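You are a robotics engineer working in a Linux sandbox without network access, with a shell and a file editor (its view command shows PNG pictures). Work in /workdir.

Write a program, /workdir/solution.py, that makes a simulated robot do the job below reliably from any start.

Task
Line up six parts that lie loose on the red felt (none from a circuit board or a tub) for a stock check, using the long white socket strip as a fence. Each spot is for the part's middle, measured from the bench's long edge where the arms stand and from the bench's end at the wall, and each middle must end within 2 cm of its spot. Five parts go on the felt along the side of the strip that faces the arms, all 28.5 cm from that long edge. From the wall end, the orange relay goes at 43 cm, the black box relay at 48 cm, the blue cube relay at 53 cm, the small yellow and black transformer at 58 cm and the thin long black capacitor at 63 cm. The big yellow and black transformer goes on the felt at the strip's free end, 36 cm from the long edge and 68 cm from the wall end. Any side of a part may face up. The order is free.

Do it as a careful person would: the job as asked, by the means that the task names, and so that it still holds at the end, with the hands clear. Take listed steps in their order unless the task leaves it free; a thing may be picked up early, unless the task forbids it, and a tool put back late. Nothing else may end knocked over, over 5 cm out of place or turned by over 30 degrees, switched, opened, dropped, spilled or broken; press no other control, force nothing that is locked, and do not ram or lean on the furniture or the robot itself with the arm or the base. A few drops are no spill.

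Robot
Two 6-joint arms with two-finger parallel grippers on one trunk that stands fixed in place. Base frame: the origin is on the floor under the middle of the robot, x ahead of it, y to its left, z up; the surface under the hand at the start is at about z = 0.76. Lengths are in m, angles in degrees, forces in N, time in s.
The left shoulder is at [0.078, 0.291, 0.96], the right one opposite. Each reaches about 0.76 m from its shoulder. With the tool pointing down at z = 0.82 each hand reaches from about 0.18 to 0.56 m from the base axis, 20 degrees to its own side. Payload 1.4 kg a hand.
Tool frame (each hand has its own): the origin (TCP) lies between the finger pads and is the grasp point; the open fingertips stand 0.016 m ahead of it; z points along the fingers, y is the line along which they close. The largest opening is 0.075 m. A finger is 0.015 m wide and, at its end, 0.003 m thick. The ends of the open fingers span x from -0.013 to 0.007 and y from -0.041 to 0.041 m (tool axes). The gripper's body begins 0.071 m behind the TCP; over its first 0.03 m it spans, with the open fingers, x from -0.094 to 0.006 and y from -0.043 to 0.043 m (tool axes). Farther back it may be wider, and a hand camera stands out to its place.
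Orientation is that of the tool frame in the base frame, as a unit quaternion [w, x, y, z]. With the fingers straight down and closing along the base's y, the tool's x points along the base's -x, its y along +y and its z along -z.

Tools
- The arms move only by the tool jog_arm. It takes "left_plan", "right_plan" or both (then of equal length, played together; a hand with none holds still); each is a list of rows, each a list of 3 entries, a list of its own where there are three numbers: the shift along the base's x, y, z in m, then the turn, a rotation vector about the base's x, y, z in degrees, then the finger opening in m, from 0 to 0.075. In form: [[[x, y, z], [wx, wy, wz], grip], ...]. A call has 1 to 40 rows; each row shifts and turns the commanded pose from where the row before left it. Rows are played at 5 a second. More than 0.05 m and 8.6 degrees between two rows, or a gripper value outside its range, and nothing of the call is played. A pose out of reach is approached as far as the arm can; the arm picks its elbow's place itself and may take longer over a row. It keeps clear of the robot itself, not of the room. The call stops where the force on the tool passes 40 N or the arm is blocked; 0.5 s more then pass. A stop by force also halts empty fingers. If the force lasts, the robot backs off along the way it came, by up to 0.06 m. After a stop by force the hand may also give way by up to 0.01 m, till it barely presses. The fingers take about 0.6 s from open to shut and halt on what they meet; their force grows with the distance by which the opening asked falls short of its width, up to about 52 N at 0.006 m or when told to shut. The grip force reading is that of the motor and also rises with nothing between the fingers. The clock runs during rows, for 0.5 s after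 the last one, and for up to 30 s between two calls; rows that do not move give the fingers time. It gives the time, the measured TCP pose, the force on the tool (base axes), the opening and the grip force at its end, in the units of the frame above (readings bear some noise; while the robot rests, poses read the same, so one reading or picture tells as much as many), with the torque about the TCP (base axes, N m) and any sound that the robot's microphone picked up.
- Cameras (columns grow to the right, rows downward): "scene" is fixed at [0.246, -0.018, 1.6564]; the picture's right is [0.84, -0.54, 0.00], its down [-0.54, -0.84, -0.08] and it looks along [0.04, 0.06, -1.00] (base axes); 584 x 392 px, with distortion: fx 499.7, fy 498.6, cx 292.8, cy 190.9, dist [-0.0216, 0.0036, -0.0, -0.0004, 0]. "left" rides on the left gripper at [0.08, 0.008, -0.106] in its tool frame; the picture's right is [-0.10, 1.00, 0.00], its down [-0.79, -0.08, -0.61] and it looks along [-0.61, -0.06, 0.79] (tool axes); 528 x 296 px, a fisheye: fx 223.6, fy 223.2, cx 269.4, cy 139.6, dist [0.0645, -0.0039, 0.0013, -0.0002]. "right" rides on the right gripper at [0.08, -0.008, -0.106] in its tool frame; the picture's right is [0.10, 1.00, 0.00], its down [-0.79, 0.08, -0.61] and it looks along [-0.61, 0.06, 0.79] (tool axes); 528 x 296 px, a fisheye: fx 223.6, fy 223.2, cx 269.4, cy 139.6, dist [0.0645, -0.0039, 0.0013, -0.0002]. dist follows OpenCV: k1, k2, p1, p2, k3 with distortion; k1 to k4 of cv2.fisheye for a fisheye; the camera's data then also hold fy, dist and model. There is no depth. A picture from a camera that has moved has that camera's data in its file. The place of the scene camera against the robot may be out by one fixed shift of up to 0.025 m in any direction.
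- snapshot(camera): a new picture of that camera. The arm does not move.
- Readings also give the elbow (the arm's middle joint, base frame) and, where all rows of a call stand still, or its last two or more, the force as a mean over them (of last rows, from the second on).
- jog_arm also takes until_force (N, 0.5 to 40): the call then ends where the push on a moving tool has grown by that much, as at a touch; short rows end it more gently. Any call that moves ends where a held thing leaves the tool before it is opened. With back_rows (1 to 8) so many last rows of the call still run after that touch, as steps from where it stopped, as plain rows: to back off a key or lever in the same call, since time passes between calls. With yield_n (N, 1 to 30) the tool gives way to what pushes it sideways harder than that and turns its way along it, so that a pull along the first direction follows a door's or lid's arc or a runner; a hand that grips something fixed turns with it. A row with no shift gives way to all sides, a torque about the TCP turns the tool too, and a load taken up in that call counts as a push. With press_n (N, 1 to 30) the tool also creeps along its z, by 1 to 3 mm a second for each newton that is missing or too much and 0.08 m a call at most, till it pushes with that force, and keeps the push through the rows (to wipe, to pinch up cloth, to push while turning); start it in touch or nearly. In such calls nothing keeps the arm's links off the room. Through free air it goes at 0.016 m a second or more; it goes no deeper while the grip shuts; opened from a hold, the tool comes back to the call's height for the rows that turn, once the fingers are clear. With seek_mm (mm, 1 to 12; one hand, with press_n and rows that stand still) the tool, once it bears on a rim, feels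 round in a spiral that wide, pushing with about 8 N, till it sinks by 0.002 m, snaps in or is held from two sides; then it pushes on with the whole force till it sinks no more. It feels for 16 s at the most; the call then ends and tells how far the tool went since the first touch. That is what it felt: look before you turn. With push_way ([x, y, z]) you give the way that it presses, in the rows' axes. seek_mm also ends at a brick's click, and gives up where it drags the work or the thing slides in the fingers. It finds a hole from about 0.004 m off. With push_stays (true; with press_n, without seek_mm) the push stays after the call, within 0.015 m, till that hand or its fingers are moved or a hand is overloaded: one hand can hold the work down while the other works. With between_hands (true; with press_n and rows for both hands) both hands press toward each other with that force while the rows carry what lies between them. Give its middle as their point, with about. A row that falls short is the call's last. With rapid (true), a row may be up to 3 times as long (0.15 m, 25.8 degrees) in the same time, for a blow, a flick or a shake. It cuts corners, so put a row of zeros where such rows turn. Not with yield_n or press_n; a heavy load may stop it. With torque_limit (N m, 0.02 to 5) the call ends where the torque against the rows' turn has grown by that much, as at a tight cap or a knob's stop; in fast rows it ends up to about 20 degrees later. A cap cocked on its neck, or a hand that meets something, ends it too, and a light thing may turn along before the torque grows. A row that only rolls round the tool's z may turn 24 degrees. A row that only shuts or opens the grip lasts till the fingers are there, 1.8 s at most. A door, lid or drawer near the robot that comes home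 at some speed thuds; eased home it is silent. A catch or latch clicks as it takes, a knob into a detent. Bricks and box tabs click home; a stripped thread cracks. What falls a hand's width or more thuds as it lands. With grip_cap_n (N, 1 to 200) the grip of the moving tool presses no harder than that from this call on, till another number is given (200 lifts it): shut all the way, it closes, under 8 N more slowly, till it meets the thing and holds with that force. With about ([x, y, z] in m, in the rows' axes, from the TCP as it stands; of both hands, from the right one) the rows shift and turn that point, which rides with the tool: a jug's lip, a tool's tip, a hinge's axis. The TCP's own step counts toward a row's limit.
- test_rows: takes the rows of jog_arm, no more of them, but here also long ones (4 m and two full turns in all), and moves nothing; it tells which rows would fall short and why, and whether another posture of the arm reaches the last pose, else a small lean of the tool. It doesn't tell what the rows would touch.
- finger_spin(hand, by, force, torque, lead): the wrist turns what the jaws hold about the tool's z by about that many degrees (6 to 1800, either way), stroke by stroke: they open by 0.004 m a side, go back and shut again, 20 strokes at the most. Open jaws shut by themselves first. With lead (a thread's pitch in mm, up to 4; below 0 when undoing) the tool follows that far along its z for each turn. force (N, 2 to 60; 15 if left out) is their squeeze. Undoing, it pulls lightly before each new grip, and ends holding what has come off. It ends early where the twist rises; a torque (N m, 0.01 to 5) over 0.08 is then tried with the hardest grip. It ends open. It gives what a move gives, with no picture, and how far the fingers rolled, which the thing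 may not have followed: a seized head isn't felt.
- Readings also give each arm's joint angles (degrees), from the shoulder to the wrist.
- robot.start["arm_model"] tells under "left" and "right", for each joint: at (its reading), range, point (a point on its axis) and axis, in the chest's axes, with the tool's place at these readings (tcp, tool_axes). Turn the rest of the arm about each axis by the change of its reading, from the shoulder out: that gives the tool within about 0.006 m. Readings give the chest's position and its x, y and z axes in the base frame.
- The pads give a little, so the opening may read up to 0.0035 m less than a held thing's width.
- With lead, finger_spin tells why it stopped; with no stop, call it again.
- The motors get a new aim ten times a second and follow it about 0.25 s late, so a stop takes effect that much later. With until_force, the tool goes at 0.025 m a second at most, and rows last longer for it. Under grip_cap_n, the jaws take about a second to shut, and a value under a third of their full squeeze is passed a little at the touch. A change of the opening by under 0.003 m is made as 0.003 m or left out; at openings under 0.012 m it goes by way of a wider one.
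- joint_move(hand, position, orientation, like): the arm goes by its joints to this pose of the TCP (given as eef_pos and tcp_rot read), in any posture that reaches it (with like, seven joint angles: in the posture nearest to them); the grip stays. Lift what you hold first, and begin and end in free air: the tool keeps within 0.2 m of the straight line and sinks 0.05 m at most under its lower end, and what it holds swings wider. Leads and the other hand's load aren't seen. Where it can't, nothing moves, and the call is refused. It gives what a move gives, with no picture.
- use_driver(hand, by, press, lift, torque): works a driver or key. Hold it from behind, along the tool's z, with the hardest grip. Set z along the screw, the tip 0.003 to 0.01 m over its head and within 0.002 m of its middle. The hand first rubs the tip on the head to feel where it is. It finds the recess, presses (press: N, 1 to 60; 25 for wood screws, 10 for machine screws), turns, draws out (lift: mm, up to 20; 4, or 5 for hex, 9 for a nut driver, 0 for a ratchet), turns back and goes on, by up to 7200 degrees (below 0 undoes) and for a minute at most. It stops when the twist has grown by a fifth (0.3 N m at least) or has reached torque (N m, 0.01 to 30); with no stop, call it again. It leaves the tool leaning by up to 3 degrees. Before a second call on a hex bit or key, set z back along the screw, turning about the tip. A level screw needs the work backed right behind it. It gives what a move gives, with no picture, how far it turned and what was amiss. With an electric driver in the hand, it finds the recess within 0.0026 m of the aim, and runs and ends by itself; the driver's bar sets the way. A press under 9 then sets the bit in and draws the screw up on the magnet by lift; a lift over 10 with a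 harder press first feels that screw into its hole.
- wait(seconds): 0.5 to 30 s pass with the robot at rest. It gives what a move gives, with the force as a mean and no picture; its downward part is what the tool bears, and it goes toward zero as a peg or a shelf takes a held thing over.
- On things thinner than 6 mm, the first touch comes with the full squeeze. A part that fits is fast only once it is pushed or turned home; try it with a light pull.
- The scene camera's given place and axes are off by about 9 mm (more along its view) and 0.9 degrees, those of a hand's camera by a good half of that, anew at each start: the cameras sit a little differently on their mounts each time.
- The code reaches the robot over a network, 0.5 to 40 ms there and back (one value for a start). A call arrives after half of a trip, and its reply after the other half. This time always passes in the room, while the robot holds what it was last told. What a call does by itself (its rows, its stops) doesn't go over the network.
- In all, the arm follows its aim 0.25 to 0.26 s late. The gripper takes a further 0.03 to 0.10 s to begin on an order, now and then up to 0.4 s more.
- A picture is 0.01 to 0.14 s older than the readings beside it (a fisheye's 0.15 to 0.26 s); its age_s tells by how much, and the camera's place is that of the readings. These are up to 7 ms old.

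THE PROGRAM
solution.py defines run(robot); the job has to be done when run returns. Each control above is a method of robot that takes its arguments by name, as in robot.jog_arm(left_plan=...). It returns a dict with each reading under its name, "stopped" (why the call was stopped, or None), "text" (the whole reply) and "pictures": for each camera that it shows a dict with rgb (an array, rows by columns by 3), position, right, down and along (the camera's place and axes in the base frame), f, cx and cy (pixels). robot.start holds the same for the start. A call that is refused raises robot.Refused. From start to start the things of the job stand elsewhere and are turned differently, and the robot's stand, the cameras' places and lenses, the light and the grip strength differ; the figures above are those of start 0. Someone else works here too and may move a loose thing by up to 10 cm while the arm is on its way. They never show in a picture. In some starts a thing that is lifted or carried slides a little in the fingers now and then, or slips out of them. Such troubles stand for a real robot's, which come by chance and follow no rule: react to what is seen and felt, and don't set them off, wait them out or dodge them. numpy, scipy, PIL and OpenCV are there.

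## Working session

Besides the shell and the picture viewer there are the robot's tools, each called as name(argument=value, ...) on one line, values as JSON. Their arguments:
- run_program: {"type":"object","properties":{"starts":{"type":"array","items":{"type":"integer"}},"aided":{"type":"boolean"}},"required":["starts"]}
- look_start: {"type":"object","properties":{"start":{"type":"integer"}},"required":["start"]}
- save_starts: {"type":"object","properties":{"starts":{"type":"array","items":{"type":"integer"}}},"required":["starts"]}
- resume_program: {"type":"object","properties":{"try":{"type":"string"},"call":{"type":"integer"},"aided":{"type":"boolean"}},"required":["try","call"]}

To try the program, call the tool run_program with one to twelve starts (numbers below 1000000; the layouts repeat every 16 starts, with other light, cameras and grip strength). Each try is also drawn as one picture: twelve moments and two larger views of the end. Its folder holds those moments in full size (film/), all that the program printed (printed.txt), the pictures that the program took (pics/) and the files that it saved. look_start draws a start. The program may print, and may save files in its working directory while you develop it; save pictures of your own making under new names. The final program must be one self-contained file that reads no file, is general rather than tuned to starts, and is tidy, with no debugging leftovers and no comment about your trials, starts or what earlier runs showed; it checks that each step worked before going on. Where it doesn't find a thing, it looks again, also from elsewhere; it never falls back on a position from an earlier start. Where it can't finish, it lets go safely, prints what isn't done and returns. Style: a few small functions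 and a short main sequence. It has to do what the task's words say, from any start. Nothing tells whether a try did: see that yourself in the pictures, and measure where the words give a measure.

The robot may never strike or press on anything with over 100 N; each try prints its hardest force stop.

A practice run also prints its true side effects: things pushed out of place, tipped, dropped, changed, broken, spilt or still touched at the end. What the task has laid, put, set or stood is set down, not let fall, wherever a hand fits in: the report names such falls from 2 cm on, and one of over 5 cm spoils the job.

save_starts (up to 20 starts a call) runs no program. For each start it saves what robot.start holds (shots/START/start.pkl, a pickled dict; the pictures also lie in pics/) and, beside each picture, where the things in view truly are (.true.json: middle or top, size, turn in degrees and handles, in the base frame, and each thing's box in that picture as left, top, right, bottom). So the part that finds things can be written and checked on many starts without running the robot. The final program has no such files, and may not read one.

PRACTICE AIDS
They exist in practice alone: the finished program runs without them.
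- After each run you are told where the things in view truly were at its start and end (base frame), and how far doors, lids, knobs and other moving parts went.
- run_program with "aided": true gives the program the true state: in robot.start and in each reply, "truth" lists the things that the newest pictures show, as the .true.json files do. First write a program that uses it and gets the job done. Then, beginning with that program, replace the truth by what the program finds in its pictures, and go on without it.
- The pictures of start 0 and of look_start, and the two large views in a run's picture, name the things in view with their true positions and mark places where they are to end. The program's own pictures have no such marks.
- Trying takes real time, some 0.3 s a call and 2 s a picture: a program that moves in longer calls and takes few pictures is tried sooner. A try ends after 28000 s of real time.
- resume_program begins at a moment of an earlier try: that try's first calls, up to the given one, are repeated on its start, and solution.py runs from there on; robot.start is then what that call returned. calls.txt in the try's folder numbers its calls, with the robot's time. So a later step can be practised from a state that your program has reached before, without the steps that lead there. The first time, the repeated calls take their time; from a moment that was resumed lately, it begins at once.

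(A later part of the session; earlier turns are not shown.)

View /workdir/dev/t.png

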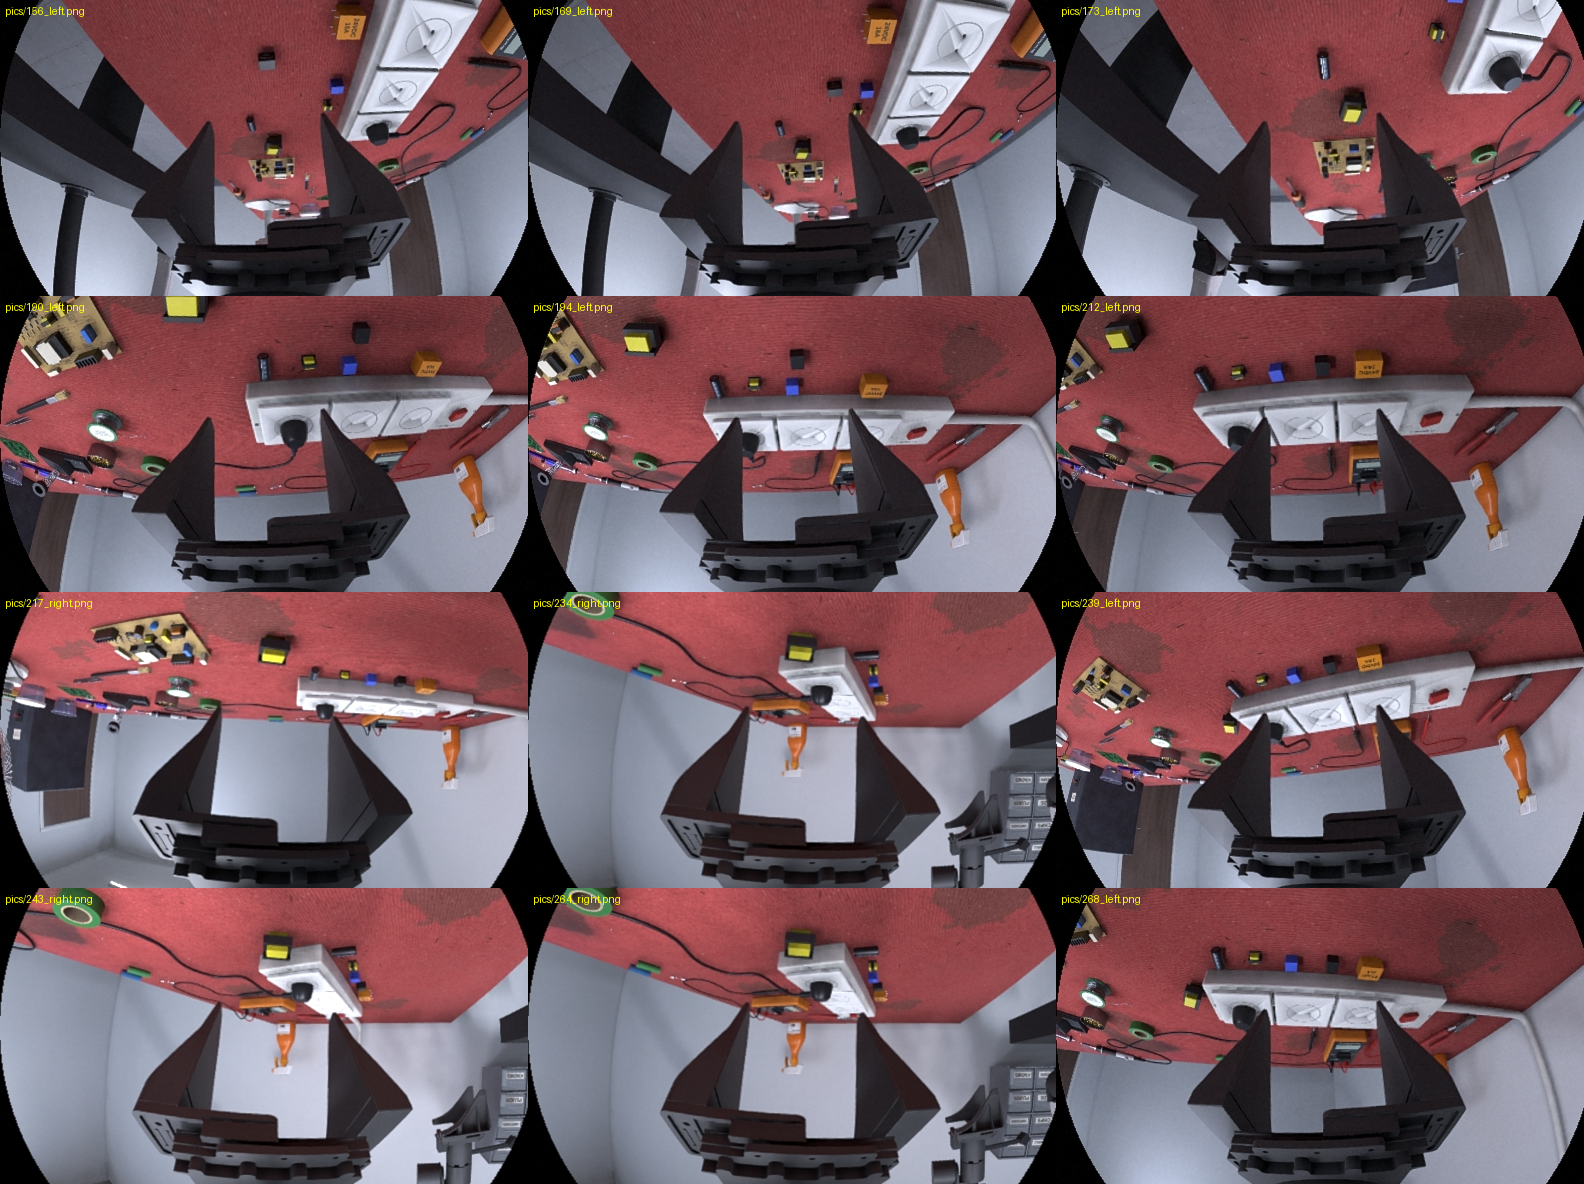

